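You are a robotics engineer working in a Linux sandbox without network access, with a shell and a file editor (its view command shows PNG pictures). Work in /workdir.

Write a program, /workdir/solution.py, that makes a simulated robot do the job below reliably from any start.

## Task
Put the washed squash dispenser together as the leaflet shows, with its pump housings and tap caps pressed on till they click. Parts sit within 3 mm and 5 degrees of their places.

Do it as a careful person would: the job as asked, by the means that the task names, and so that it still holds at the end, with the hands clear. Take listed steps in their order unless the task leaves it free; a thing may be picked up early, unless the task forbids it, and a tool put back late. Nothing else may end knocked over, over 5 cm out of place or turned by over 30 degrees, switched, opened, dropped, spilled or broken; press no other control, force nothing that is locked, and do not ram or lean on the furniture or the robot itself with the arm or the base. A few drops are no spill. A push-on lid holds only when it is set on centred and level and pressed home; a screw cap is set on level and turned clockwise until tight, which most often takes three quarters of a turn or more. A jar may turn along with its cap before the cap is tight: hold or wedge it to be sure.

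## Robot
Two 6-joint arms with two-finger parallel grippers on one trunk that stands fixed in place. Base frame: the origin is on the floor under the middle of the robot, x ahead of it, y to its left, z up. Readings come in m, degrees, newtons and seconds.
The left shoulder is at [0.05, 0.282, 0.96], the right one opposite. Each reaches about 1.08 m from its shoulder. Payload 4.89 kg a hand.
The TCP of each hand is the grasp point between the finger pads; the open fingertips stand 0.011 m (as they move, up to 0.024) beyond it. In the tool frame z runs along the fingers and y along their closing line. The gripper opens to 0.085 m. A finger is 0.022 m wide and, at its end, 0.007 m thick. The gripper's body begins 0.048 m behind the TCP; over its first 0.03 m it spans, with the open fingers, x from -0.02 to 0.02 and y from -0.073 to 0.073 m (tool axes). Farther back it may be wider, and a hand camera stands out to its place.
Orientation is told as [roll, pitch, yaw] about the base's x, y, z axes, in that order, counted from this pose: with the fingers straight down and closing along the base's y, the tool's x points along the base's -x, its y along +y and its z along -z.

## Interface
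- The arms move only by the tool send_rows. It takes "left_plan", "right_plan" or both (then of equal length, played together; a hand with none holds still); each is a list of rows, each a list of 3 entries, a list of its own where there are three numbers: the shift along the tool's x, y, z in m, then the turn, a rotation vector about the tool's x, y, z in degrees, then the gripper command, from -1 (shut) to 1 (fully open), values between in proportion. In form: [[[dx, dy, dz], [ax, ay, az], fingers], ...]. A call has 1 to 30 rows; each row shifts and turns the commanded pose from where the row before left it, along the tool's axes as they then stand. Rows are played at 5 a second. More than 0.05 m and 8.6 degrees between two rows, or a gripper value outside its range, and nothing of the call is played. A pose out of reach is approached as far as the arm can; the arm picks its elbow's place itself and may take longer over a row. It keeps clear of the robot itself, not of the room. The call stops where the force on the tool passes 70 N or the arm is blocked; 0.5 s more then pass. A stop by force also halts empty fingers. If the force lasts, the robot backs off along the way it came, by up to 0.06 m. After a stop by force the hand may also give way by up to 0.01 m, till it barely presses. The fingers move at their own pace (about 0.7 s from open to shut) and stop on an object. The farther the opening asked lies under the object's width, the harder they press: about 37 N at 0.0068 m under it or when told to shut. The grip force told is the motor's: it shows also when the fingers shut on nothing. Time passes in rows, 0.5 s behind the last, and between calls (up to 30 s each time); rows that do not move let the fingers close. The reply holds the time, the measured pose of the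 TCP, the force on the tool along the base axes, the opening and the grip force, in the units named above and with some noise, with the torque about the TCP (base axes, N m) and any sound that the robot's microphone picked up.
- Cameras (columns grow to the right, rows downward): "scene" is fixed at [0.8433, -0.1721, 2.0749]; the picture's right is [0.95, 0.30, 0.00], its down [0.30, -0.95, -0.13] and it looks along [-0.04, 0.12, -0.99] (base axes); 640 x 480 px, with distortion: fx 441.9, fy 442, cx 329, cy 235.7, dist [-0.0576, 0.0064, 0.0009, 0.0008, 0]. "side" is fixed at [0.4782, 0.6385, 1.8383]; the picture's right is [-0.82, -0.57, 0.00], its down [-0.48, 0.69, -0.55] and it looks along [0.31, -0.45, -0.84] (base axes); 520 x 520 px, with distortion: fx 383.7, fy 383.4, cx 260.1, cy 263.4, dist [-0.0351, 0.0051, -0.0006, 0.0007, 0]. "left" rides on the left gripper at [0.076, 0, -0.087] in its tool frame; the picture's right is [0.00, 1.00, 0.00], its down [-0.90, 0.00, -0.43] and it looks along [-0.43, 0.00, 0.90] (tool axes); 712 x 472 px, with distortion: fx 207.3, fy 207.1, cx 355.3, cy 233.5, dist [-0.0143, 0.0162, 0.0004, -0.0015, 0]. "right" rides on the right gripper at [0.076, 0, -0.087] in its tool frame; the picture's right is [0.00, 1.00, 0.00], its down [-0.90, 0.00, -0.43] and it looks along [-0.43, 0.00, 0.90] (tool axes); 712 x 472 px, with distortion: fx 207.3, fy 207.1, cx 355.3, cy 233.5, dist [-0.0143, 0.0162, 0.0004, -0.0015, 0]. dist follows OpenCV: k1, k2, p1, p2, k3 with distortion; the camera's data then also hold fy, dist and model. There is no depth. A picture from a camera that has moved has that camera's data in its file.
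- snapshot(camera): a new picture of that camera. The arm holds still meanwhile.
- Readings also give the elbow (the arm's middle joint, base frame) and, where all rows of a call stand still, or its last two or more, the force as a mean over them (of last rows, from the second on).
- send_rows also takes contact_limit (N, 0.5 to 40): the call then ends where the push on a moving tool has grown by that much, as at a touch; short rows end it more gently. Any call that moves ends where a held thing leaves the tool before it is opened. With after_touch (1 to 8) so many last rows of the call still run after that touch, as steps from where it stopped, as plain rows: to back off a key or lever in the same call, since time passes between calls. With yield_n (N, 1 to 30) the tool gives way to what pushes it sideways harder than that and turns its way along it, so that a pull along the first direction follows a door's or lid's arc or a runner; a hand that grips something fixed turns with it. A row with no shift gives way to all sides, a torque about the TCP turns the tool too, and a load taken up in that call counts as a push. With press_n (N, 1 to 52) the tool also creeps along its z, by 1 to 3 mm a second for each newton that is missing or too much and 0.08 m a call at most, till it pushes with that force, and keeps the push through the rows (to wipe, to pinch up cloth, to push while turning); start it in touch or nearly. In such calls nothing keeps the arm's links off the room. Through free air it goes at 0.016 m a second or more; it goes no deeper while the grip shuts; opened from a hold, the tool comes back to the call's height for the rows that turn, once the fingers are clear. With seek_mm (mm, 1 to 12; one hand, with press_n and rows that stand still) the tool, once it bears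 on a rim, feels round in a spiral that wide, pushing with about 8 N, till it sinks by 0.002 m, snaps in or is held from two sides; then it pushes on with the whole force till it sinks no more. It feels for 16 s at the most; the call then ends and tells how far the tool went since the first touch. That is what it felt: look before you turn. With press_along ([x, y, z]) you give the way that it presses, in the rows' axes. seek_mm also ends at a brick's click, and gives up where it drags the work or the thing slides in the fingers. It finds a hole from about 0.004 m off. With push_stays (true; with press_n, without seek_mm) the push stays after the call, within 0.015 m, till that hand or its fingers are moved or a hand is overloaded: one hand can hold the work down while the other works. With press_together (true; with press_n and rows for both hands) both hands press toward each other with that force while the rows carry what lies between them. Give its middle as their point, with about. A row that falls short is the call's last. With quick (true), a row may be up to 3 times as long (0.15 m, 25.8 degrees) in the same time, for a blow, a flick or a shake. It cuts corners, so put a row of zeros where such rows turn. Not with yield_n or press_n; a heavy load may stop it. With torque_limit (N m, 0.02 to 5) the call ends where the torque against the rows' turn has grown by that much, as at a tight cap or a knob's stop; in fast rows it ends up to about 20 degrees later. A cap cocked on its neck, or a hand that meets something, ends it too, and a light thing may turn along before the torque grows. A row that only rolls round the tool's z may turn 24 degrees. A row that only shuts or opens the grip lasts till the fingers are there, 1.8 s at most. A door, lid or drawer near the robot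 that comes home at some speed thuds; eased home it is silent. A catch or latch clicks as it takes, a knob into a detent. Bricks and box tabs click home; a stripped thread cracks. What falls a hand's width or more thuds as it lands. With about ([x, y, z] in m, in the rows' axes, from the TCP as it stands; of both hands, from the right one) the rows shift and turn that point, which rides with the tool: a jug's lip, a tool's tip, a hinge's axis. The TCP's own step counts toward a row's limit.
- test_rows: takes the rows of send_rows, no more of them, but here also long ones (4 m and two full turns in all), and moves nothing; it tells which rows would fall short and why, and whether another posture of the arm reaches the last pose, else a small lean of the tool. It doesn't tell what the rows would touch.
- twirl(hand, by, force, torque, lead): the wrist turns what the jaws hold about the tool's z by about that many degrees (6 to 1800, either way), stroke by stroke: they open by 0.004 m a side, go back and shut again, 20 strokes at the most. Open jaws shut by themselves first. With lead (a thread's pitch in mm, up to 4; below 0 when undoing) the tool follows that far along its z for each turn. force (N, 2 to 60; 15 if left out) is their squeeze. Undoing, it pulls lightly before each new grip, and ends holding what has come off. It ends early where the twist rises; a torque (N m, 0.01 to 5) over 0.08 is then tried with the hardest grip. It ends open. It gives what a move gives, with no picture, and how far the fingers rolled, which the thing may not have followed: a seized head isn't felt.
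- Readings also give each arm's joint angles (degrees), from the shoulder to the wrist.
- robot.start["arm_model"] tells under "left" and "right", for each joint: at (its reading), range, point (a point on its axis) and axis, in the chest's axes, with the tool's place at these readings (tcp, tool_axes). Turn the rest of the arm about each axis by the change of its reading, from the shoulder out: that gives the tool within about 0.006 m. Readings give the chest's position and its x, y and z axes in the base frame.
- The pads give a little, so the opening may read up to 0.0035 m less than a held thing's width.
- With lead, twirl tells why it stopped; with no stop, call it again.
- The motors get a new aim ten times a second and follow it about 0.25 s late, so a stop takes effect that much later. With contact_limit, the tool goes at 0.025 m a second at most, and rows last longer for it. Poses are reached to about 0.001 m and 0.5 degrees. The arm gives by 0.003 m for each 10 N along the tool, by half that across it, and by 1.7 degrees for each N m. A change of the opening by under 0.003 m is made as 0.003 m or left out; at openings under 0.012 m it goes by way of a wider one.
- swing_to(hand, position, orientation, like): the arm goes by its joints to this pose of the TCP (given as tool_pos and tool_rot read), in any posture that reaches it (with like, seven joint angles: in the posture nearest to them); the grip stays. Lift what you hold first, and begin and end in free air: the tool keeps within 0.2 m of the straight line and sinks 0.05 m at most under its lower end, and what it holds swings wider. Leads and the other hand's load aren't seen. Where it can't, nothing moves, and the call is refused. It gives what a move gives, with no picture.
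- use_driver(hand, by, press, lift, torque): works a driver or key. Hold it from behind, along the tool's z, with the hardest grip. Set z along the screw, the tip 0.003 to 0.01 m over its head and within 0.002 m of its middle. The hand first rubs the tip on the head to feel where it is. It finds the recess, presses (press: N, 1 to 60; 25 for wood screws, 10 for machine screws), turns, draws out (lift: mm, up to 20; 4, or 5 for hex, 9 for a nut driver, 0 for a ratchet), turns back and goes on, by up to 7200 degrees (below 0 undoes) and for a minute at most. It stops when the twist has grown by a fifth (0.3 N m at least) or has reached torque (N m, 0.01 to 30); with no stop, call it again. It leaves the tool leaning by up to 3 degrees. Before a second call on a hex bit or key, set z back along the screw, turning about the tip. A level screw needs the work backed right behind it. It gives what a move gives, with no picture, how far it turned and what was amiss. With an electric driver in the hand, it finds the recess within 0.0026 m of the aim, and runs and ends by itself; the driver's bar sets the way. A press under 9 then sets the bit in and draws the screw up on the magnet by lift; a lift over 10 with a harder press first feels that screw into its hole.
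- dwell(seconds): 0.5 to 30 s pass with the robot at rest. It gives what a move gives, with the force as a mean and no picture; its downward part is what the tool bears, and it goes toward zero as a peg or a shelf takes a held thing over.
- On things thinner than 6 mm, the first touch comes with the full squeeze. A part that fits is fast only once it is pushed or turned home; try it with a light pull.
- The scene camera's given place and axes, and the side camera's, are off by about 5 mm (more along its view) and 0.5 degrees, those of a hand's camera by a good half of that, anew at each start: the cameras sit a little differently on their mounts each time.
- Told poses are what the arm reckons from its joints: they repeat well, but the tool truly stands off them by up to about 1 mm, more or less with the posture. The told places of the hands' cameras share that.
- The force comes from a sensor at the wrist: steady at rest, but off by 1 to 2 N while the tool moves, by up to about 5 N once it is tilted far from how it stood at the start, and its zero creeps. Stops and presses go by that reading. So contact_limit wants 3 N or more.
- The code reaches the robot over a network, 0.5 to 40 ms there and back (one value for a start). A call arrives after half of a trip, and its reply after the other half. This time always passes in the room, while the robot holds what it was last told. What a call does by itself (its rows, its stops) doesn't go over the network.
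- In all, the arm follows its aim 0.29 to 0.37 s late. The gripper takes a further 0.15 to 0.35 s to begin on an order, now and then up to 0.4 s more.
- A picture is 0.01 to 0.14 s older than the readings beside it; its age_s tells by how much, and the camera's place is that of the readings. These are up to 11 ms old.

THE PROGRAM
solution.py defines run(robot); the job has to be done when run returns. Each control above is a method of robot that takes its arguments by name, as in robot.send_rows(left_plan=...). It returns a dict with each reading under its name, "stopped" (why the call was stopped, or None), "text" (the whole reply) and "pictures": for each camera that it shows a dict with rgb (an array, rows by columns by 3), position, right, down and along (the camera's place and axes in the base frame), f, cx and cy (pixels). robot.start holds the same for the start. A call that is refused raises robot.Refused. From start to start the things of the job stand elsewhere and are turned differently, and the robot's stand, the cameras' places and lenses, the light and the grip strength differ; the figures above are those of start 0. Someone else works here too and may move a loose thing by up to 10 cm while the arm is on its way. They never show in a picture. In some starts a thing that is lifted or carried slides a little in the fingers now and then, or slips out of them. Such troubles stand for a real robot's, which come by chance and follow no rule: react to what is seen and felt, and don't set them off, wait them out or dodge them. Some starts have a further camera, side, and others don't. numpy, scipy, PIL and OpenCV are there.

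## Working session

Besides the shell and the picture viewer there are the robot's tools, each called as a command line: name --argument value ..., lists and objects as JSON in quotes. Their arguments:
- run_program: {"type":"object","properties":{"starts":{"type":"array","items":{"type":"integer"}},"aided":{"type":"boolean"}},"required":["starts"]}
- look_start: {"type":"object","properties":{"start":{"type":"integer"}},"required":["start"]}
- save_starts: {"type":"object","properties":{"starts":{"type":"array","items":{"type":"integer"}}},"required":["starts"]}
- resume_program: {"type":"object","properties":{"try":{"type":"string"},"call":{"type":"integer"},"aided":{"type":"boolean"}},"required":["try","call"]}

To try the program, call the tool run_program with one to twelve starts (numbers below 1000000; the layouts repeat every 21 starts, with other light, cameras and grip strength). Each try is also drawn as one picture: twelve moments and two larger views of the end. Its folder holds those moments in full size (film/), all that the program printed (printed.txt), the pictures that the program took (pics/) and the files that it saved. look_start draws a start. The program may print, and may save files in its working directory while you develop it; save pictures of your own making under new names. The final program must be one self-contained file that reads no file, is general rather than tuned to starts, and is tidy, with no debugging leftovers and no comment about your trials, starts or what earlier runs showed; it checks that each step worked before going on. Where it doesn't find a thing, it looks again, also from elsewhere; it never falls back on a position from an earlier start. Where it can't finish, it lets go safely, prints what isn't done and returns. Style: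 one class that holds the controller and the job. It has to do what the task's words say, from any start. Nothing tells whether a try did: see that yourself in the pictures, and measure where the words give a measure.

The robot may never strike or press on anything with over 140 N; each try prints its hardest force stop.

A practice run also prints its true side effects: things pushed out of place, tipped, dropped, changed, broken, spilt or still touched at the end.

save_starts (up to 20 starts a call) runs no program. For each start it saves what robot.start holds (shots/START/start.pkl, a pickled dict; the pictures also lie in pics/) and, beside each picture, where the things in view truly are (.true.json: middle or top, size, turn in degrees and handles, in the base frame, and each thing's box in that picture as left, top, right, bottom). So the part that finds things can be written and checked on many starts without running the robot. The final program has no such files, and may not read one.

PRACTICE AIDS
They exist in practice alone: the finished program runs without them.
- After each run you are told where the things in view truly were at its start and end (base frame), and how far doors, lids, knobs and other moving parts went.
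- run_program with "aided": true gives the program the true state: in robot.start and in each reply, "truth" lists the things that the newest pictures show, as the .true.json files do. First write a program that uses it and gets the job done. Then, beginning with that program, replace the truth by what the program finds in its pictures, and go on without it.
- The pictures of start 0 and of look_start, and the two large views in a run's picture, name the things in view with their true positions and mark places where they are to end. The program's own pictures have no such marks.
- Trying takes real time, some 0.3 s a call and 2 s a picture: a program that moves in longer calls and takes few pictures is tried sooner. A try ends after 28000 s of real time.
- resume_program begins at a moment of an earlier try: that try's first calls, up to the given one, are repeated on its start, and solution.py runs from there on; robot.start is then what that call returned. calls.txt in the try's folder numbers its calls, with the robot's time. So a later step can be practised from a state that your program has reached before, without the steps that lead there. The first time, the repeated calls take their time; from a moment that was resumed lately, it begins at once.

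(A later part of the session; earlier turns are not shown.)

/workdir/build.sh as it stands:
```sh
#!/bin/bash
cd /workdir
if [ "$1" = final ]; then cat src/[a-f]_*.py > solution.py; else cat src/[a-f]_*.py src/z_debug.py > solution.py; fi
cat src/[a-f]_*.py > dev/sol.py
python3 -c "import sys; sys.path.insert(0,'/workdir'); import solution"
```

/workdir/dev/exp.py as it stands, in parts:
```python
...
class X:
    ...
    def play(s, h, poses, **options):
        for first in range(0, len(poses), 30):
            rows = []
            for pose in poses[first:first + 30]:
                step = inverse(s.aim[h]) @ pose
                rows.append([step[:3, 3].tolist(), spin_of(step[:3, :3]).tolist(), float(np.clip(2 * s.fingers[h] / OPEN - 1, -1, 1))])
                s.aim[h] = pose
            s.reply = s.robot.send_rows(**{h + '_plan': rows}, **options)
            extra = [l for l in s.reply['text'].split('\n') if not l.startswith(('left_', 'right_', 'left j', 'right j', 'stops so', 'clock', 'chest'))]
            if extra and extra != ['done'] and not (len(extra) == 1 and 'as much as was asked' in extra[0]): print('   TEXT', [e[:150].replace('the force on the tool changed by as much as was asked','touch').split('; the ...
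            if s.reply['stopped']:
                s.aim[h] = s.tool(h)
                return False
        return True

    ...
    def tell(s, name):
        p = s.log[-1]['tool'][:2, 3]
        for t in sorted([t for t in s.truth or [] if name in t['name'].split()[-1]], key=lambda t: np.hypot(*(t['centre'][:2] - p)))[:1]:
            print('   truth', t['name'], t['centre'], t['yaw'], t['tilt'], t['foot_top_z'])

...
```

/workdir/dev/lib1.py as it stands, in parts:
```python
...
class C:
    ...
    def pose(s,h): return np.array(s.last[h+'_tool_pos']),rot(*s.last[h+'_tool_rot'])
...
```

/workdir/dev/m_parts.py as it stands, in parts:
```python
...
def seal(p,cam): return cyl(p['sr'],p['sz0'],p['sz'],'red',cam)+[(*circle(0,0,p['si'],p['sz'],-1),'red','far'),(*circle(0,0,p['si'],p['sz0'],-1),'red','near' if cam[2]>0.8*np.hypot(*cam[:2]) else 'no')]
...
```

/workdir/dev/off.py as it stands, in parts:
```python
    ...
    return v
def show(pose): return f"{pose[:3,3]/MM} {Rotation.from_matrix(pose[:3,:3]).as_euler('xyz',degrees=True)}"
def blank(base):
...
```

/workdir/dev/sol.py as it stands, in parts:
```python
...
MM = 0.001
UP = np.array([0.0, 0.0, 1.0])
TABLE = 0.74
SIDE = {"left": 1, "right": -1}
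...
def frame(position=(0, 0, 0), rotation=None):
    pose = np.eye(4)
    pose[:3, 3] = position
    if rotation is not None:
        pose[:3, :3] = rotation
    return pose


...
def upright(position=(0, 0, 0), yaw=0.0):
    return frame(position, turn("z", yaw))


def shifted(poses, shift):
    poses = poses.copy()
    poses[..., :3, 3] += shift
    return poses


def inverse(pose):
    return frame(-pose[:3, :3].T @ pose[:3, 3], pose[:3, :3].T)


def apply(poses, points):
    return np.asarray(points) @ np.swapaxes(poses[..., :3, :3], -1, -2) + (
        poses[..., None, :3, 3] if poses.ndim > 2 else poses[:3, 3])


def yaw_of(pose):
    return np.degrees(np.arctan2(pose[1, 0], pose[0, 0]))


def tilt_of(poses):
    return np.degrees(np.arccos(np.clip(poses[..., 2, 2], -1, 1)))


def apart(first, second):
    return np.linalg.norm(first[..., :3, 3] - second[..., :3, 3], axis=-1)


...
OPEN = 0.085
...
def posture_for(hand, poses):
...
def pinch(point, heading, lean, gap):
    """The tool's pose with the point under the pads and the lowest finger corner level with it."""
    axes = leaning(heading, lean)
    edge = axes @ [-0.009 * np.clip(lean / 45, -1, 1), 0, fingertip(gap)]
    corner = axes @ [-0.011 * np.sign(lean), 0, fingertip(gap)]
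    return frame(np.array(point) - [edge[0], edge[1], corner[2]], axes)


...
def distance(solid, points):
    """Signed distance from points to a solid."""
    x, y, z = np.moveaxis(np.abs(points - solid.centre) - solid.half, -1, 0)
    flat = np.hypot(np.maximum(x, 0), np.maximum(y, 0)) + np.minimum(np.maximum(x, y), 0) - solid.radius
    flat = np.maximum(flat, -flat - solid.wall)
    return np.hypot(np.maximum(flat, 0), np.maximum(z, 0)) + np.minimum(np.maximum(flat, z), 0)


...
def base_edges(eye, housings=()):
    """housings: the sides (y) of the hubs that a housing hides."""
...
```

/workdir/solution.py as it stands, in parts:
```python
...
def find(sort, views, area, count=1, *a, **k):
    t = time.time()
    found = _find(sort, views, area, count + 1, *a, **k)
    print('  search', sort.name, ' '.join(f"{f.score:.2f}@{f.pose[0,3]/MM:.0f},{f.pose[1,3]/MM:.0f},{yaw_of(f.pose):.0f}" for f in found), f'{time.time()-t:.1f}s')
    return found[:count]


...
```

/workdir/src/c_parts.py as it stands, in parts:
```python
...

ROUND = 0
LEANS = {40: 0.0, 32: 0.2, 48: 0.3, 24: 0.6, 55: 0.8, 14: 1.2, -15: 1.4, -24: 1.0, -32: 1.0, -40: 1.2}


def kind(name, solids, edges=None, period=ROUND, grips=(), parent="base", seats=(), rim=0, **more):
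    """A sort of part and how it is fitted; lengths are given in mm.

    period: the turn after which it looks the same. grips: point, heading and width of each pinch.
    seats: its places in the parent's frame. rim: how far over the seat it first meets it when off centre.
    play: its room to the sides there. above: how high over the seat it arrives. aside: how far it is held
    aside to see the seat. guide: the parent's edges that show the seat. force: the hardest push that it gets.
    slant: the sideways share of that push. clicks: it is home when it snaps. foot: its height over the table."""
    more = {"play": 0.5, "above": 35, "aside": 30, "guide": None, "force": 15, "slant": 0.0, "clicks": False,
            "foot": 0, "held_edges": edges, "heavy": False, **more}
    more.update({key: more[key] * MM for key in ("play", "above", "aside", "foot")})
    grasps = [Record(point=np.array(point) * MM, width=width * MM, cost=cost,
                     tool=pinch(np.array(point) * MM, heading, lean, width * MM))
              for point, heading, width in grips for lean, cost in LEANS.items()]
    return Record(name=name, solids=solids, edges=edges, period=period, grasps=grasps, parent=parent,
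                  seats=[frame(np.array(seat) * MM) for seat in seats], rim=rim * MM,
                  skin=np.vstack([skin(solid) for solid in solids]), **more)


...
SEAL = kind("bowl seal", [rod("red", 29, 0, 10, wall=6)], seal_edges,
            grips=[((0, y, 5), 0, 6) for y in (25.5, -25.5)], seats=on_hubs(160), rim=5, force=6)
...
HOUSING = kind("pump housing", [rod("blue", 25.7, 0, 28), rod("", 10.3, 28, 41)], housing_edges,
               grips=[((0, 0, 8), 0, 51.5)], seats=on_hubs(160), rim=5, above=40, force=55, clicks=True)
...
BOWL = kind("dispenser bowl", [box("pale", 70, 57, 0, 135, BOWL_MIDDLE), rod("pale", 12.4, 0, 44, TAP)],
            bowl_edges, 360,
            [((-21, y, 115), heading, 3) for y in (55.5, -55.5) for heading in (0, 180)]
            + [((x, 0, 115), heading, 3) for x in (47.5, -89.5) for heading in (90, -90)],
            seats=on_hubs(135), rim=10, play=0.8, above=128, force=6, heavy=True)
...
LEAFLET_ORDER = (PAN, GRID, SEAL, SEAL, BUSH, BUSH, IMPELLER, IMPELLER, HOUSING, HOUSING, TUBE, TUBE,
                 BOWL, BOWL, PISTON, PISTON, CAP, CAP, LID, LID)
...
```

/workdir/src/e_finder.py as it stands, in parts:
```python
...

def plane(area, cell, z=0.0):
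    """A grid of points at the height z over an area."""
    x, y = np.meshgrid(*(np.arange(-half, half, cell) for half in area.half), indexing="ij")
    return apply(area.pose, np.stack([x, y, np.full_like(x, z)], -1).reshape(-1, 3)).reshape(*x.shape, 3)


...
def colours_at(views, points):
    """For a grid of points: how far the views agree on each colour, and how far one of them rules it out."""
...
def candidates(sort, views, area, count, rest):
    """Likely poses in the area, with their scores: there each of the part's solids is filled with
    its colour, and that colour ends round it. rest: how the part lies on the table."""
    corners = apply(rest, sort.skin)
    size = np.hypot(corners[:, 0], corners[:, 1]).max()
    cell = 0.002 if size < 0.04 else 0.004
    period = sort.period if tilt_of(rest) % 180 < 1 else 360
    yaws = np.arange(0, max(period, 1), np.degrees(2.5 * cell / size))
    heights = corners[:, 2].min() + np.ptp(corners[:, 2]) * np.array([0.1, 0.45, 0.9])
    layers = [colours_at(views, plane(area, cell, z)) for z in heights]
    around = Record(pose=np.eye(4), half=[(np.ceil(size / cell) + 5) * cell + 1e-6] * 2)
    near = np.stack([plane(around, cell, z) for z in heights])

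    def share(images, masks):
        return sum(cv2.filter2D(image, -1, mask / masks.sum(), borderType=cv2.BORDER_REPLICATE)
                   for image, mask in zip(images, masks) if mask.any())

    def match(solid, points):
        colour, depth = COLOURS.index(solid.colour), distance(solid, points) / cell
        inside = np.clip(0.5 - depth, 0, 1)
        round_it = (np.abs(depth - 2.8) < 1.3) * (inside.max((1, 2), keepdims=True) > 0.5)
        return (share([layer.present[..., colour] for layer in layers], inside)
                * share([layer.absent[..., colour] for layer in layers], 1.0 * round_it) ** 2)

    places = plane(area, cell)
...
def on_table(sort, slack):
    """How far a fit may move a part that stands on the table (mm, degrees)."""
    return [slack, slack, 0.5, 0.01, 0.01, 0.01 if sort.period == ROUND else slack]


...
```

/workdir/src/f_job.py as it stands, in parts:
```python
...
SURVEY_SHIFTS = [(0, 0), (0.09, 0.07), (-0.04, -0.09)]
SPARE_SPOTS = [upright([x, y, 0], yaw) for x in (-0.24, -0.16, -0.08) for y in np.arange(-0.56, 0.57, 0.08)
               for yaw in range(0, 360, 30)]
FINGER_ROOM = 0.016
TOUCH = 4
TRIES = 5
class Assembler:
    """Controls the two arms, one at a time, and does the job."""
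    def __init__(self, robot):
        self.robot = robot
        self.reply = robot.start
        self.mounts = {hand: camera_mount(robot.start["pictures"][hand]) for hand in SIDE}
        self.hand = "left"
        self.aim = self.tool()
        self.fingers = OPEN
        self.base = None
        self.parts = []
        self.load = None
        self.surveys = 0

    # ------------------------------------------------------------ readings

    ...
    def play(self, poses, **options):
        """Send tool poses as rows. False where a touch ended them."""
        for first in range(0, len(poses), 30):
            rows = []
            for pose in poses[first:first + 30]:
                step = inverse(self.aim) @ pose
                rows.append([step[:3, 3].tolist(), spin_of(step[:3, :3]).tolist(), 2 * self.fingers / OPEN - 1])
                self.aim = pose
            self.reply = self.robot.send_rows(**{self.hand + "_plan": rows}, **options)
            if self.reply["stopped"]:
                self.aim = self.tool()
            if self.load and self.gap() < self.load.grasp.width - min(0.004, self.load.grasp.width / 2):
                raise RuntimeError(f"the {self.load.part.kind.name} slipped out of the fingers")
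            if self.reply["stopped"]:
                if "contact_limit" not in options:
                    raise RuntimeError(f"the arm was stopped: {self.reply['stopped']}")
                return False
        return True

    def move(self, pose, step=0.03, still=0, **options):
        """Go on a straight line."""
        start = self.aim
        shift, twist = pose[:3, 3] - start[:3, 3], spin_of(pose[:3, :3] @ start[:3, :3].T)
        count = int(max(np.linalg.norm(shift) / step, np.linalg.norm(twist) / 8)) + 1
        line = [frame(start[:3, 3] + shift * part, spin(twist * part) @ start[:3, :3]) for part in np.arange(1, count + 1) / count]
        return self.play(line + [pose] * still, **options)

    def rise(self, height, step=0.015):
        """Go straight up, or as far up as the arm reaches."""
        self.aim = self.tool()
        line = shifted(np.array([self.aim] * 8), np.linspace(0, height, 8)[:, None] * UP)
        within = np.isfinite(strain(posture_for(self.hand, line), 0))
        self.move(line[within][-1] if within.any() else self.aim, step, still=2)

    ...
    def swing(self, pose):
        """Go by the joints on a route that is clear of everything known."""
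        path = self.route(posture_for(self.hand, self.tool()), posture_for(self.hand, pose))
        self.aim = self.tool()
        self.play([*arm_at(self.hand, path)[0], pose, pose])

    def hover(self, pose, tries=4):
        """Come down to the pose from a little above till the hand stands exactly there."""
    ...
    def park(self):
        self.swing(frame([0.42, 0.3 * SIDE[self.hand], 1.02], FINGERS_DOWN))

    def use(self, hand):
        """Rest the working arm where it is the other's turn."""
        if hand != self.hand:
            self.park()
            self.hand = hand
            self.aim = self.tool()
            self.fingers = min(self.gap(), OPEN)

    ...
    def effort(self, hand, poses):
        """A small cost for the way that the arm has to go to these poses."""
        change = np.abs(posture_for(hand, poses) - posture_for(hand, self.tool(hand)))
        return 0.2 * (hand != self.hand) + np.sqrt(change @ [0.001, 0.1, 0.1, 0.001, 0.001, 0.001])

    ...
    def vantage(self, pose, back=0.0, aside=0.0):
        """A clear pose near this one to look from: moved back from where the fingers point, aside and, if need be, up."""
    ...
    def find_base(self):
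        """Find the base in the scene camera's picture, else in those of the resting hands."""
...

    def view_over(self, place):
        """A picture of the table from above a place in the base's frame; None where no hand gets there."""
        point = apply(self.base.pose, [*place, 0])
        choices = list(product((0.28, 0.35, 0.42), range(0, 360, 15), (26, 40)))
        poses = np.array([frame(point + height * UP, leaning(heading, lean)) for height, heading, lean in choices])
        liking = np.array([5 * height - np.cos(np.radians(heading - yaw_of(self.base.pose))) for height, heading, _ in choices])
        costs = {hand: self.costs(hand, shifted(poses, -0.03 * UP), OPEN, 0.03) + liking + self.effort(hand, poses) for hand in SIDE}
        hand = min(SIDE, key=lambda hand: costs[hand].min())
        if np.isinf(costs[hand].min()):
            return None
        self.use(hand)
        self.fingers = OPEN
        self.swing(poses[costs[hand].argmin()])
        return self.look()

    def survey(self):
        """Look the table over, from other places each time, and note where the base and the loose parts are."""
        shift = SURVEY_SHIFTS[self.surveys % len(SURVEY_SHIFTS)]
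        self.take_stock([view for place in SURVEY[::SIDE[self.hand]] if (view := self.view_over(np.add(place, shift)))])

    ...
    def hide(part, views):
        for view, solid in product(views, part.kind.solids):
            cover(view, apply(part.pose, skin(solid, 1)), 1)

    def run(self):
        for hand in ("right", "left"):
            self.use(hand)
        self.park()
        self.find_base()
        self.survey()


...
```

```bash
cd /workdir; python3 - <<'E'
s=open('src/e_finder.py').read()
s=s.replace('''    layers = [colours_at(views, plane(area, cell, z)) for z in heights]
    around = Record(pose=np.eye(4), half=[(np.ceil(size / cell) + 5) * cell + 1e-6] * 2)
    near = np.stack([plane(around, cell, z) for z in heights])

    def share(images, masks):
        return sum(cv2.filter2D(image, -1, mask / masks.sum(), borderType=cv2.BORDER_REPLICATE)
                   for image, mask in zip(images, masks) if mask.any())
''','''    border = int(size / cell) + 6
    layers = [colours_at(views, plane(area, cell, z, border)) for z in heights]
    near = np.stack([plane(Record(pose=np.eye(4), half=(0, 0)), cell, z, border) for z in heights])

    def share(images, masks):
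        return sum(cv2.filter2D(image, -1, mask / masks.sum())[border:-border, border:-border]
                   for image, mask in zip(images, masks) if mask.any())
''')
s=s.replace('''def plane(area, cell, z=0.0):
    """A grid of points at the height z over an area."""
    x, y = np.meshgrid(*(np.arange(-half, half, cell) for half in area.half), indexing="ij")
''','''def plane(area, cell, z=0.0, border=0):
    """A grid of points at the height z over an area and so many cells beyond it."""
    counts = [int(half / cell) + border for half in area.half]
    x, y = np.meshgrid(*(cell * np.arange(-count, count + 1) for count in counts), indexing="ij")
''')
open('src/e_finder.py','w').write(s)

s=open('src/c_parts.py').read()
s=s.replace('''    grasps = [Record(point=np.array(point) * MM, width=width * MM, cost=cost,
''','''    grasps = [Record(point=np.array(point) * MM, width=width * MM, opening=min(OPEN, (width + 16) * MM), cost=cost,
''')
s=s.replace('''                  skin=np.vstack''','''                  turns=np.array([upright(yaw=yaw) for yaw in range(0, 360, period or 10)]),
                  skin=np.vstack''')
open('src/c_parts.py','w').write(s)

s=open('src/f_job.py').read()
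s=s.replace('''SPARE_SPOTS = [upright([x, y, 0], yaw) for x in (-0.24, -0.16, -0.08) for y in np.arange(-0.56, 0.57, 0.08)
               for yaw in range(0, 360, 30)]
FINGER_ROOM = 0.016
''','''SPARE_SPOTS = np.array([[upright([x, y, 0], yaw) for yaw in range(0, 360, 30)]
                        for x in (-0.22, -0.15, -0.08, -0.01) for y in np.arange(-0.56, 0.57, 0.07)])
DETOUR = 4.0
''')
s=s.replace('''        self.surveys = 0

    # ---''','''        self.clicked = False
        self.surveys = 0

    # ---''',1)
s=s.replace('''            if self.reply["stopped"]:
                self.aim = self.tool()
            if self.load''','''            self.clicked |= "snap" in self.reply["text"]
            if self.reply["stopped"]:
                self.aim = self.tool()
            if self.load''')
s=s[:s.index('    def run(self)')]+'''    # ------------------------------------------------------------ planning

    def free_seats(self, sort):
        parents = [part for part in [self.base, *self.parts] if part.kind.name == sort.parent and (part is self.base or part.seat)]
        taken = [part.seat for part in self.parts if part.kind is sort and part.seat]
        return [Record(parent=parent, place=place) for parent, place in product(parents, sort.seats)
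                if not any(seat.parent is parent and seat.place is place for seat in taken)]

    def free_spots(self, part):
        """Poses on the table for setting a part down meanwhile, and whether there is room at each."""
        points = apply(SPARE_SPOTS, part.kind.skin)
        room = (points[..., 0] > -0.3) & (np.abs(points[..., 1]) < 0.65)
        for other in [self.base, *self.parts]:
            local = apply(inverse(other.pose) @ self.base.pose, points)
            for solid in other.kind.solids if other is not part else ():
                room &= distance(solid, local) > 0.025
        return self.base.pose @ SPARE_SPOTS, room.all(-1)

    def grasp_costs(self, sort, poses, height, target=None):
        """Costs and wrist rolls by hand, grasp and pose of the part."""
        tools = poses @ np.array([grasp.tool for grasp in sort.grasps])[:, None]
        openings = np.array([grasp.opening for grasp in sort.grasps])
        costs = np.zeros((2, *tools.shape[:2]))
        for (index, hand), opening in product(enumerate(SIDE), set(openings)):
            costs[index, openings == opening] = self.costs(hand, tools[openings == opening], opening, height, target)
        costs += np.array([grasp.cost for grasp in sort.grasps])[:, None]
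        return Record(poses=poses, tools=tools, costs=costs, rolls=np.array([posture_for(hand, tools)[..., 5] for hand in SIDE]))

    def cheapest(self, part, starts, ends, extra, seat=None):
        """The cheapest way to take a part from one of its starting poses to one of the ends."""
        roll = np.abs(starts.rolls[..., None] - ends.rolls[:, :, None])
        total = starts.costs[..., None] + (ends.costs + extra)[:, :, None] + 0.003 * roll
        total[roll > (190 if part.kind.heavy else 360)] = np.inf
        hand, grasp, start, end = np.unravel_index(total.argmin(), total.shape)
        return Record(cost=total.min(), part=part, hand=list(SIDE)[hand], grasp=part.kind.grasps[grasp],
                      start=starts.poses[start], end=ends.poses[end], seat=seat)

    def by_way_of_the_table(self, part, starts, seats):
        """The first leg for a part that has to be set down and gripped anew to get to a seat."""
        spots, free = self.free_spots(part)
        if not free.any():
            return Record(cost=np.inf)
        ends = self.grasp_costs(part.kind, spots[free], 0.06, part)
        alike = min(len(part.kind.turns), spots.shape[1])
        last_leg = np.min([seat.costs.min(-1, keepdims=True) for seat in seats], 0)
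        for _ in range(2):
            onward = np.full(free.shape, np.inf)
            onward[free] = (ends.costs + last_leg).min((0, 1)) + DETOUR
            onward = np.tile(onward.reshape(len(spots), alike, -1).min(1), alike)[free]
            last_leg = np.minimum(last_leg, (ends.costs + onward).min(-1, keepdims=True))
        return self.cheapest(part, starts, ends, onward)

    def plan(self, sort):
        """Which part of this sort to take next, with which hand and grasp, and where to."""
        loose = [part for part in self.parts if part.kind is sort and not part.seat]
        if not loose:
            raise RuntimeError(f"no {sort.name} is to be seen")
        seats = self.free_seats(sort)
        ends = [self.grasp_costs(sort, shifted(seat.parent.pose @ seat.place @ sort.turns, 0.004 * UP), sort.above) for seat in seats]
        starts = [self.grasp_costs(sort, part.pose @ sort.turns, 0.05, part) for part in loose]
        for start in starts:
            start.costs += [self.effort(hand, start.tools) for hand in SIDE]
        ways = [self.cheapest(part, start, end, 4 * apart(part.pose, end.poses[0]) ** 2, seat)
                for part, start in zip(loose, starts) for seat, end in zip(seats, ends)]
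        if min(way.cost for way in ways) > 3 * DETOUR:
            ways += [self.by_way_of_the_table(part, start, ends) for part, start in zip(loose, starts)]
        best = min(ways, key=lambda way: way.cost)
        if np.isinf(best.cost):
            raise RuntimeError(f"no hand gets the {sort.name} to its place")
        return best

    # ------------------------------------------------------------ taking a part

    def approach(self, sort):
        """Go over the next part and see that it is where it was. Gives the plan for it."""
        seen = None
        for _ in range(4):
            way = self.plan(sort)
            if way.part is seen and way.hand == self.hand:
                break
            self.use(way.hand)
            self.fingers = way.grasp.opening
            self.swing(self.vantage(shifted(way.start @ way.grasp.tool, 0.055 * UP), back=0.035))
            found = fit(sort.edges, [self.look()], way.start, on_table(sort, 3), (8, 5, 3, 2, 1.5))
            if found.score < 0.4 or apart(found.pose, way.start) > 0.01:
                raise RuntimeError(f"the {sort.name} isn't where it was")
            seen, way.start, way.part.pose = way.part, found.pose, found.pose
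        return way

    def take(self, way):
        tool = way.start @ way.grasp.tool
        self.fingers = way.grasp.opening
        self.swing(shifted(tool, 0.04 * UP))
        self.aim = self.tool()
        if not self.move(tool, 0.005, contact_limit=TOUCH + 1) and apart(self.tool(), tool) > 0.003:
            raise RuntimeError(f"something is in the way to the {way.part.kind.name}")
        self.grip(0)
        if abs(self.gap() - way.grasp.width) > 0.002:
            raise RuntimeError(f"the fingers missed the {way.part.kind.name}")
        held = inverse(self.tool()) @ way.start
        held[1, 3] -= apply(held, way.grasp.point)[1]
        self.load = Record(part=way.part, grasp=way.grasp, held=held)
        self.rise(0.05)
        self.measure_load(self.look())

    def measure_load(self, view):
        """Note how the part sits between the fingers."""
        sort = self.load.part.kind
        spread = [2, 2 if sort is SEAL else 0.15, 0.5, 0.5, 1, 0.01 if sort.period == ROUND else 1]
        found = fit(sort.held_edges, [view], self.tool() @ self.load.held, spread, (5, 3, 2, 1.5))
        if found.score > 0.55:
            self.load.held = inverse(self.tool()) @ found.pose

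    def let_go(self):
        """Ease off, open the fingers a little and draw the hand up."""
        part, grasp = self.load.part, self.load.grasp
        part.pose = self.tool() @ self.load.held
        self.load = None
        self.move(self.tool(), still=1)
        self.grip(grasp.width + 0.009)
        self.rise(0.055)

    def set_down(self, pose):
        part = self.load.part
        goal = pose @ inverse(self.load.held)
        self.swing(shifted(goal, 0.03 * UP))
        self.aim = self.tool()
        self.lower(0.034, step=0.003)
        self.let_go()
        part.pose = upright([*part.pose[:2, 3], TABLE], yaw_of(part.pose))

    # ------------------------------------------------------------ fitting a part

    def guide(self, sort):
        """The edges that show where a part of this sort belongs."""
        housings = [round(part.seat.place[1, 3] / MM) for part in self.parts if part.kind is HOUSING and part.seat]
        return sort.guide or (lambda eye: base_edges(eye, housings))

    def line_up(self, seat, place):
        """Carry the part over its seat and measure both there. Gives the tool's pose with the part seated."""
        part, views = self.load.part, []
        sort = part.kind
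        for aside in (sort.aside, -sort.aside):
            over = shifted(seat.parent.pose @ place @ inverse(self.load.held), sort.above * UP)
            self.swing(self.vantage(over, 0.045, aside))
            views.append(self.look())
            self.measure_load(views[-1])
            if sort is not BOWL:
                self.hide(Record(kind=sort, pose=self.tool() @ self.load.held), views[-1:])
        turn_spread = 1 if sort.guide in (None, rim_edges) else 0.01
        found = fit(self.guide(sort), views, seat.parent.pose, [2, 2, 1.5, 0.01, 0.01, turn_spread])
        if found.score > 0.3:
            seat.parent.pose = found.pose
        goal = seat.parent.pose @ place @ inverse(self.load.held)
        self.swing(shifted(goal, sort.above * UP))
        return goal

    def height_over(self, goal):
        return self.tool()[2, 3] - goal[2, 3]

    def feel_in(self, goal, hops=12):
        """Lower the part; where it lands on the rim, lift it and try where the opening is likeliest.
        Gives the force on the free hand once the part has gone in, else None."""
        sort = self.load.part.kind
        self.aim = self.tool()
        if not self.move(shifted(goal, (sort.rim + 0.008) * UP), 0.005, contact_limit=TOUCH):
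            return None
        offsets = np.stack(np.meshgrid(*[np.linspace(-3, 3, 61) * MM] * 2), -1)
        radii = np.linalg.norm(offsets, axis=-1) / MM
        belief = np.exp(-0.5 * (radii / 0.7) ** 2) + 0.05 * np.exp(-0.5 * (radii / 1.5) ** 2)
        for hop in range(hops):
            chance = cv2.GaussianBlur(belief, (0, 0), 6 * sort.play / MM)
            shift = offsets.reshape(-1, 2)[chance.argmax()]
            self.hover(shifted(goal, [*shift, sort.rim + 0.003]), 2 if hop else 4)
            free = self.force()
            self.lower(sort.rim + 0.006)
            if self.height_over(goal) < sort.rim / 2:
                return free
            landed = (self.tool() - goal)[:2, 3]
            belief *= 1 - 0.9 * np.exp(-0.5 * (np.linalg.norm(offsets - landed, axis=-1) / sort.play) ** 4)
            self.move(shifted(self.aim, 0.004 * UP))
        return None

    def press_home(self, goal, free, back):
        """Push harder step by step, without side force unless the part's slant asks for it."""
        sort, start = self.load.part.kind, self.height_over(goal)
        way = sort.slant * back - UP
        for _ in range(40):
            push = self.force() - free
            if self.clicked if sort.clicks else self.height_over(goal) < 1.2 * MM:
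                return True
            if push[2] > sort.force or (sort.clicks and self.height_over(goal) < start - 0.004):
                break
            step = (way * (push[2] + 3) + push) * [0.22, 0.22, 0.6]
            self.move(shifted(self.aim, np.clip(step, -2.5, 2.5) * MM), still=2)
        return not sort.clicks and self.height_over(goal) < 2.5 * MM

    def push_seal_down(self, seal):
        """With a finger on each side of the hub, slide the seal from the hub's top down to the deck."""
        seal.pose = self.base.pose @ frame([*seal.seat.place[:2, 3], DECK])
        gap, top = 0.047, apply(seal.pose, 0.01 * UP)
        choices = list(product(range(0, 360, 10), LEANS))
        poses = np.array([pinch(top, heading, lean, gap) for heading, lean in choices])
        costs = self.costs(self.hand, poses, gap, 0.05, seal) + self.effort(self.hand, poses)
        goal = poses[(costs + [LEANS[lean] for _, lean in choices]).argmin()]
        self.fingers = gap
        self.swing(shifted(goal, 0.045 * UP))
        for force in (12, 18, 26):
            self.hover(shifted(goal, 0.031 * UP))
            self.lower(0.036, force)
            if self.height_over(goal) < 1.5 * MM:
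                break
            self.rise(0.031 - self.height_over(goal))
        self.rise(0.06)

    def check(self, part):
        """Look whether the part sits on its seat."""
        self.swing(self.vantage(self.tool(), back=0.035))
        found = fit(part.kind.edges, [self.look()], part.pose, [1.5, 1.5, 1.5, 1.5, 1.5, 1.5 * bool(part.kind.period)], (5, 3, 2, 1.5))

    def fit_in(self, way):
        part, seat = way.part, way.seat
        place = upright(seat.place[:3, 3], yaw_of(inverse(seat.parent.pose) @ way.end))
        self.clicked = False
        for _ in range(2):
            goal = self.line_up(seat, place)
            free = self.feel_in(goal)
            if free is not None and self.press_home(goal, free, seat.parent.pose[:3, 0]):
                break
            self.rise(part.kind.above - self.height_over(goal))
        else:
            raise RuntimeError(f"the {part.kind.name} doesn't go in")
        self.let_go()
        part.pose, part.seat = seat.parent.pose @ place, seat
        if part.kind is SEAL:
            self.push_seal_down(part)
        self.check(part)

    # ------------------------------------------------------------ the whole job

    def recover(self):
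        """After a mishap: get the hand empty and clear, and look the table over."""
        if self.load and self.gap() > self.load.grasp.width / 2:
            self.rise(0.03)
            spots, free = self.free_spots(self.load.part)
            costs = self.costs(self.hand, spots[free] @ inverse(self.load.held), self.load.grasp.opening, 0.05, self.load.part)
            self.set_down(spots[free][costs.argmin()])
        else:
            self.load = None
            self.grip(max(self.fingers, self.gap() + 0.01))
            self.rise(0.08)

    def install(self, sort):
        """Bring one part of this sort to its seat, over again after each mishap."""
        for _ in range(TRIES):
            try:
                way = self.approach(sort)
                self.take(way)
                if way.seat:
                    return self.fit_in(way)
                self.set_down(way.end)
            except RuntimeError as mishap:
                print(f"trying again: {mishap}")
                self.recover()
                self.survey()
        raise RuntimeError(f"the {sort.name} couldn't be fitted")

    def run(self):
        left_to_do = list(LEAFLET_ORDER)
        try:
            self.use("right")
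            self.park()
            self.find_base()
            self.survey()
            while left_to_do:
                self.install(left_to_do[0])
                left_to_do.pop(0)
        except (RuntimeError, self.robot.Refused) as trouble:
            print(f"stopped: {trouble}; not done: {', '.join(sort.name for sort in left_to_do)}")
        self.park()


def run(robot):
    Assembler(robot).run()
'''
open('src/f_job.py','w').write(s)
s=open('src/c_parts.py').read()
s=s.replace("ROUND = 0\n","ROUND = 0\nDECK = 0.135\n")
open('src/c_parts.py','w').write(s)
E
cat > src/z_debug.py <<'E'


# ================================================================ development only
import pickle, time, traceback
np.set_printoptions(precision=1, suppress=True, linewidth=200)
LOG, LINES, BRIEF = [], [], []
_find, _fit, _print = find, fit, print


def note(*a):
    LINES.append(' '.join(str(x) for x in a))


def print(*a):
    note('PRINT', *a); _print(*a)


def show(pose):
    return f"{pose[:3,3]/MM} {Rotation.from_matrix(pose[:3,:3]).as_euler('xyz',degrees=True)}".replace('  ', ' ').replace('  ', ' ')


def find(sort, views, area, count=1, *a, **k):
    found = _find(sort, views, area, count, *a, **k)
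    note('   find', sort.name, ' '.join(f"{f.score:.2f}@{f.pose[0,3]/MM:.0f},{f.pose[1,3]/MM:.0f},{yaw_of(f.pose):.0f}" + (f",tilt{tilt_of(f.pose):.0f}" if tilt_of(f.pose) > 5 else '') for f in found))
    return found


def fit(edges, views, guess, *a, **k):
    found = _fit(edges, views, guess, *a, **k)
    caller = traceback.extract_stack()[-2].name
    if caller not in ('find', '<listcomp>', 'take_stock'):
        note(f'   fit {caller} {found.score:.2f}/{found.count} d', show(inverse(guess) @ found.pose))
    return found


class Spy:
    def __init__(self, robot):
        self.robot, self.start, self.Refused, self.calls = robot, robot.start, robot.Refused, 0

    def snapshot(self, **k):
        self.calls += 1
        self.shot = self.robot.snapshot(**k)
        return self.shot

    def send_rows(self, **k):
        self.calls += 1
        reply = self.robot.send_rows(**k)
        extra = [l for l in reply['text'].split('\n') if not l.startswith(('left_', 'right_', 'left j', 'right j', 'stops so', 'clock', 'chest', 'done'))
                 and 'as much as was asked' not in l]
        if extra: note(f'   TEXT #{self.calls}', [e[:170] for e in extra])
        return reply


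class Debug(Assembler):
    def look(self, camera=None):
        view = Assembler.look(self, camera)
        if camera: return view
        o = self.robot.shot
        self.truth = o.get('truth')
        pic = dict(o['pictures'][self.hand]); pic['rgb'] = cv2.imencode('.png', np.asarray(pic['rgb']))[1]
        tag = '/'.join(f.name for f in traceback.extract_stack()[-5:-1] if f.filename == __file__ or 1)
        LOG.append(dict(tag=tag, hand=self.hand, pic=pic, tool=self.tool(), mount=self.mounts[self.hand], gap=self.gap(), truth=self.truth, call=self.robot.calls,
                        base=self.base and self.base.pose, clock=self.reply['clock'], parts=[(p.kind.name, p.pose, bool(p.seat)) for p in self.parts],
                        load=self.load and (self.load.part.kind.name, self.load.held)))
        if 'view_over' not in tag: note(f'   look {len(LOG)-1}', self.tell(self.load.part.kind, self.tool() @ self.load.held) if self.load else '')
        return view

    def tell(self, sort, pose):
        near = [t for t in self.truth or [] if t['name'] == sort.name]
        if not near: return ''
        mid = apply(pose, [-0.045 * (sort is BOWL), 0, 0])
        t = min(near, key=lambda t: np.hypot(*(t['centre'][:2] - mid[:2])))
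        d = np.r_[t['centre'][:2], t['foot_top_z'][0]] - mid
        yaw = (t['yaw'] + 90 - yaw_of(pose) + 90) % 180 - 90 if sort.period else 0
        return f"truth-est {np.round(d / MM)} tilt {t['tilt']} yaw {yaw:.0f}"

    def plan(self, sort):
        t = time.time()
        way = Assembler.plan(self, sort)
        a, b = way.start @ way.grasp.tool, way.end @ way.grasp.tool
        text = (f"{sort.name} {way.hand} cost {way.cost:.1f} lean {180-tilt_of(a):.0f} w{way.grasp.width/MM:.0f} from {a[:3,3]/MM} roll {posture_for(way.hand,a)[5]:.0f} "
                f"to {b[:3,3]/MM} roll {posture_for(way.hand,b)[5]:.0f} {'' if way.seat else 'SETDOWN'} {time.time()-t:.1f}s")
        note(f"== #{self.robot.calls} t={self.reply['clock']:.0f}", text)
        return way

    def grip(self, gap):
        Assembler.grip(self, gap)
        if not gap: note(f"   grip {self.gap()/MM:.1f} {self.reply[self.hand+'_grip_force']}N")

    def lower(self, depth, *a, **k):
        f0 = self.force()
        r = Assembler.lower(self, depth, *a, **k)
        goal = traceback.sys._getframe(1).f_locals.get('goal')
        note(f'   lower #{self.robot.calls}', 'free' if r else 'touch', (self.tool() - goal)[:3, 3] / MM if goal is not None else '', 'F', self.force() - f0)
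        return r

    def feel_in(self, goal, *a):
        n = len(LINES)
        r = Assembler.feel_in(self, goal, *a)
        hops = sum('lower' in l for l in LINES[n:])
        BRIEF.append(self.load.part.kind.name.split()[-1][:4] + (str(hops) if hops != 1 else '') + ('!' if r is None else ''))
        return r

    def press_home(self, goal, free, back):
        n = self.robot.calls
        r = Assembler.press_home(self, goal, free, back)
        if self.robot.calls > n: note('   press', r, self.robot.calls - n, 'steps', (self.tool() - goal)[:3, 3] / MM, 'F', self.force() - free)
        return r

    def check(self, part):
        try:
            Assembler.check(self, part)
        finally:
            note('   placed', part.kind.name, self.tell(part.kind, part.pose))


def run(robot):
    job = Debug(Spy(robot))
    t = time.time()
    try:
        job.run()
    except Exception:
        note(traceback.format_exc()); _print(traceback.format_exc()[-600:])
    finally:
        _print(' '.join(BRIEF), f'{time.time()-t:.0f}s')
        pickle.dump(LOG, open('log.pkl', 'wb'))
        open('notes.txt', 'w').write('\n'.join(LINES) + '\n')
E
./build.sh; cd dev; python3 stock.py 016_start1/ 016_start1 | head -3
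```

```text
016_start1 [900.8  -0.8 739.9] [ 0.  -0.  -0.1] 20 
    bowl 0.54/0.03(0.03) lid 0.90/0.87(0.13) pan 0.82(0.14) grid 0.74(0.15) housing 0.66/0.63(0.11) tube 0.51/0.50(0.07) rack 0.69(0.26) seal 0.78/0.74(0.01) cap 0.57/0.48(0.48) impeller 0.89/0.85(0.85) piston 0.22/0.21(0.02) bush 0.78/0.76(0.05) 
    ERR dispenser bowl 504mm -178degTraceback (most recent call last):
  File "/workdir/dev/stock.py", line 7, in <module>
    log=load(d.split('/')[-1]+'/'[:0]) if 0 else pickle.load(open(d+'/log.pkl','rb'))
                                                             ~~~~^^^^^^^^^^^^^^^^^^^
NotADirectoryError: [Errno 20] Not a directory: '/workdir/runs/016_start1/calls.txt/log.pkl'
```

```bash
cd /workdir && ls -la . src dev runs | head -120 && wc -l src/* && cat build.sh
```

```text
.:
total 104
drwxr-xr-x  8 agent agent  4096 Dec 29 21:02 .
drwxr-xr-x 22 root  root   4096 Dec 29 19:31 ..
-rwxr-xr-x  1 agent agent   245 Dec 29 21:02 build.sh
drwxr-xr-x  2 agent agent  4096 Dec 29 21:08 dev
drwxr-xr-x  2 agent agent  4096 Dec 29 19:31 pics
drwxr-xr-x 20 agent agent  4096 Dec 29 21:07 runs
drwxr-xr-x 22 agent agent  4096 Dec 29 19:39 shots
-rw-r--r--  1 agent agent 65102 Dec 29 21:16 solution.py
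drwxr-xr-x  2 agent agent  4096 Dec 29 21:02 src
drwxr-xr-x  3 agent agent  4096 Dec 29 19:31 start0

dev:
total 232
drwxr-xr-x 2 agent agent  4096 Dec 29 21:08 .
drwxr-xr-x 8 agent agent  4096 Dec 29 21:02 ..
-rw-r--r-- 1 agent agent   738 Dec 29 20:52 allrect.py
-rw-r--r-- 1 agent agent  2846 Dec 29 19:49 ba.py
-rw-r--r-- 1 agent agent   793 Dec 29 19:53 base1.pkl
-rw-r--r-- 1 agent agent  2807 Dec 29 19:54 base2.pkl
-rw-r--r-- 1 agent agent   293 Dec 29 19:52 cal0.pkl
-rw-r--r-- 1 agent agent 16309 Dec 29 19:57 core.py
-rw-r--r-- 1 agent agent   295 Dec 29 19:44 crop.py
-rw-r--r-- 1 agent agent  1499 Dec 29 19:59 e1.py
-rw-r--r-- 1 agent agent  1531 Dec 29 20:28 e2.py
-rw-r--r-- 1 agent agent  1423 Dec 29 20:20 e3.py
-rw-r--r-- 1 agent agent  1454 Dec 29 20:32 e4.py
-rw-r--r-- 1 agent agent   719 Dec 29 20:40 e5.py
-rw-r--r-- 1 agent agent  1061 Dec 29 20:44 e6.py
-rw-r--r-- 1 agent agent   359 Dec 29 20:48 e7.py
-rw-r--r-- 1 agent agent  7340 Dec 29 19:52 ef.py
-rw-r--r-- 1 agent agent 12644 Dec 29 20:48 exp.py
-rw-r--r-- 1 agent agent  1071 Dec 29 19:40 geo.py
-rw-r--r-- 1 agent agent  4679 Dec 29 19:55 grip.pkl
-rw-r--r-- 1 agent agent  2544 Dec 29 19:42 lib0.py
-rw-r--r-- 1 agent agent  4068 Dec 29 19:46 lib1.py
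-rw-r--r-- 1 agent agent  2774 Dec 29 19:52 m_base.py
-rw-r--r-- 1 agent agent  3590 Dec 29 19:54 m_grip.py
-rw-r--r-- 1 agent agent  4900 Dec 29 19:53 m_parts.py
-rw-r--r-- 1 agent agent  2037 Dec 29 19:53 m_parts2.py
-rw-r--r-- 1 agent agent   630 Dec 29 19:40 mont.py
-rw-r--r-- 1 agent agent  1373 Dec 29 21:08 off.py
-rwxr-xr-x 1 agent agent   136 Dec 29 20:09 pr.sh
-rw-r--r-- 1 agent agent  1782 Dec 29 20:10 rect.py
-rw-r--r-- 1 agent agent 59619 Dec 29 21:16 sol.py
-rw-r--r-- 1 agent agent  1290 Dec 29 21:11 stock.py
-rw-r--r-- 1 agent agent   967 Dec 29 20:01 v1.py
-rw-r--r-- 1 agent agent   668 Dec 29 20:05 vl.py
-rw-r--r-- 1 agent agent   744 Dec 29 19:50 zoom.py

runs:
total 80
drwxr-xr-x 20 agent agent 4096 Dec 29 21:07 .
drwxr-xr-x  8 agent agent 4096 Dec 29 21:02 ..
drwxr-xr-x  3 agent agent 4096 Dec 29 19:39 002_start1
drwxr-xr-x  4 agent agent 4096 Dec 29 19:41 003_start0
drwxr-xr-x  4 agent agent 4096 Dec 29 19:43 004_start0
drwxr-xr-x  4 agent agent 4096 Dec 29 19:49 005_start0
drwxr-xr-x  4 agent agent 4096 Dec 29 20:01 006_start0
drwxr-xr-x  4 agent agent 4096 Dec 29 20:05 007_start0
drwxr-xr-x  4 agent agent 4096 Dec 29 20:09 008_start0
drwxr-xr-x  4 agent agent 4096 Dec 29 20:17 009_start0
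drwxr-xr-x  4 agent agent 4096 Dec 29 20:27 010_start0
drwxr-xr-x  4 agent agent 4096 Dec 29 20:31 011_start0
drwxr-xr-x  4 agent agent 4096 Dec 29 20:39 012_start0
drwxr-xr-x  4 agent agent 4096 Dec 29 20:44 013_start0
drwxr-xr-x  4 agent agent 4096 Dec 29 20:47 014_start0
drwxr-xr-x  4 agent agent 4096 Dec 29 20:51 015_start0
drwxr-xr-x  4 agent agent 4096 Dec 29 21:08 016_start1
drwxr-xr-x  4 agent agent 4096 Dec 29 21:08 016_start14
drwxr-xr-x  4 agent agent 4096 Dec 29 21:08 016_start5
drwxr-xr-x  4 agent agent 4096 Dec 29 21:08 016_start6

src:
total 88
drwxr-xr-x 2 agent agent  4096 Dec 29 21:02 .
drwxr-xr-x 8 agent agent  4096 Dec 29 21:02 ..
-rw-r--r-- 1 agent agent  9599 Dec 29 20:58 a_geometry.py
-rw-r--r-- 1 agent agent  6122 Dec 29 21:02 b_outlines.py
-rw-r--r-- 1 agent agent  5440 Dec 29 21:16 c_parts.py
-rw-r--r-- 1 agent agent  5525 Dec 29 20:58 d_cameras.py
-rw-r--r-- 1 agent agent  5573 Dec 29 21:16 e_finder.py
-rw-r--r-- 1 agent agent 27360 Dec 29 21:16 f_job.py
-rw-r--r-- 1 agent agent  5483 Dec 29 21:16 z_debug.py
  227 src/a_geometry.py
  158 src/b_outlines.py
   75 src/c_parts.py
  109 src/d_cameras.py
  104 src/e_finder.py
  537 src/f_job.py
  127 src/z_debug.py
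 1337 total
#!/bin/bash
cd /workdir
if [ "$1" = final ]; then cat src/[a-f]_*.py > solution.py; else cat src/[a-f]_*.py src/z_debug.py > solution.py; fi
cat src/[a-f]_*.py > dev/sol.py
python3 -c "import sys; sys.path.insert(0,'/workdir'); import solution"
```

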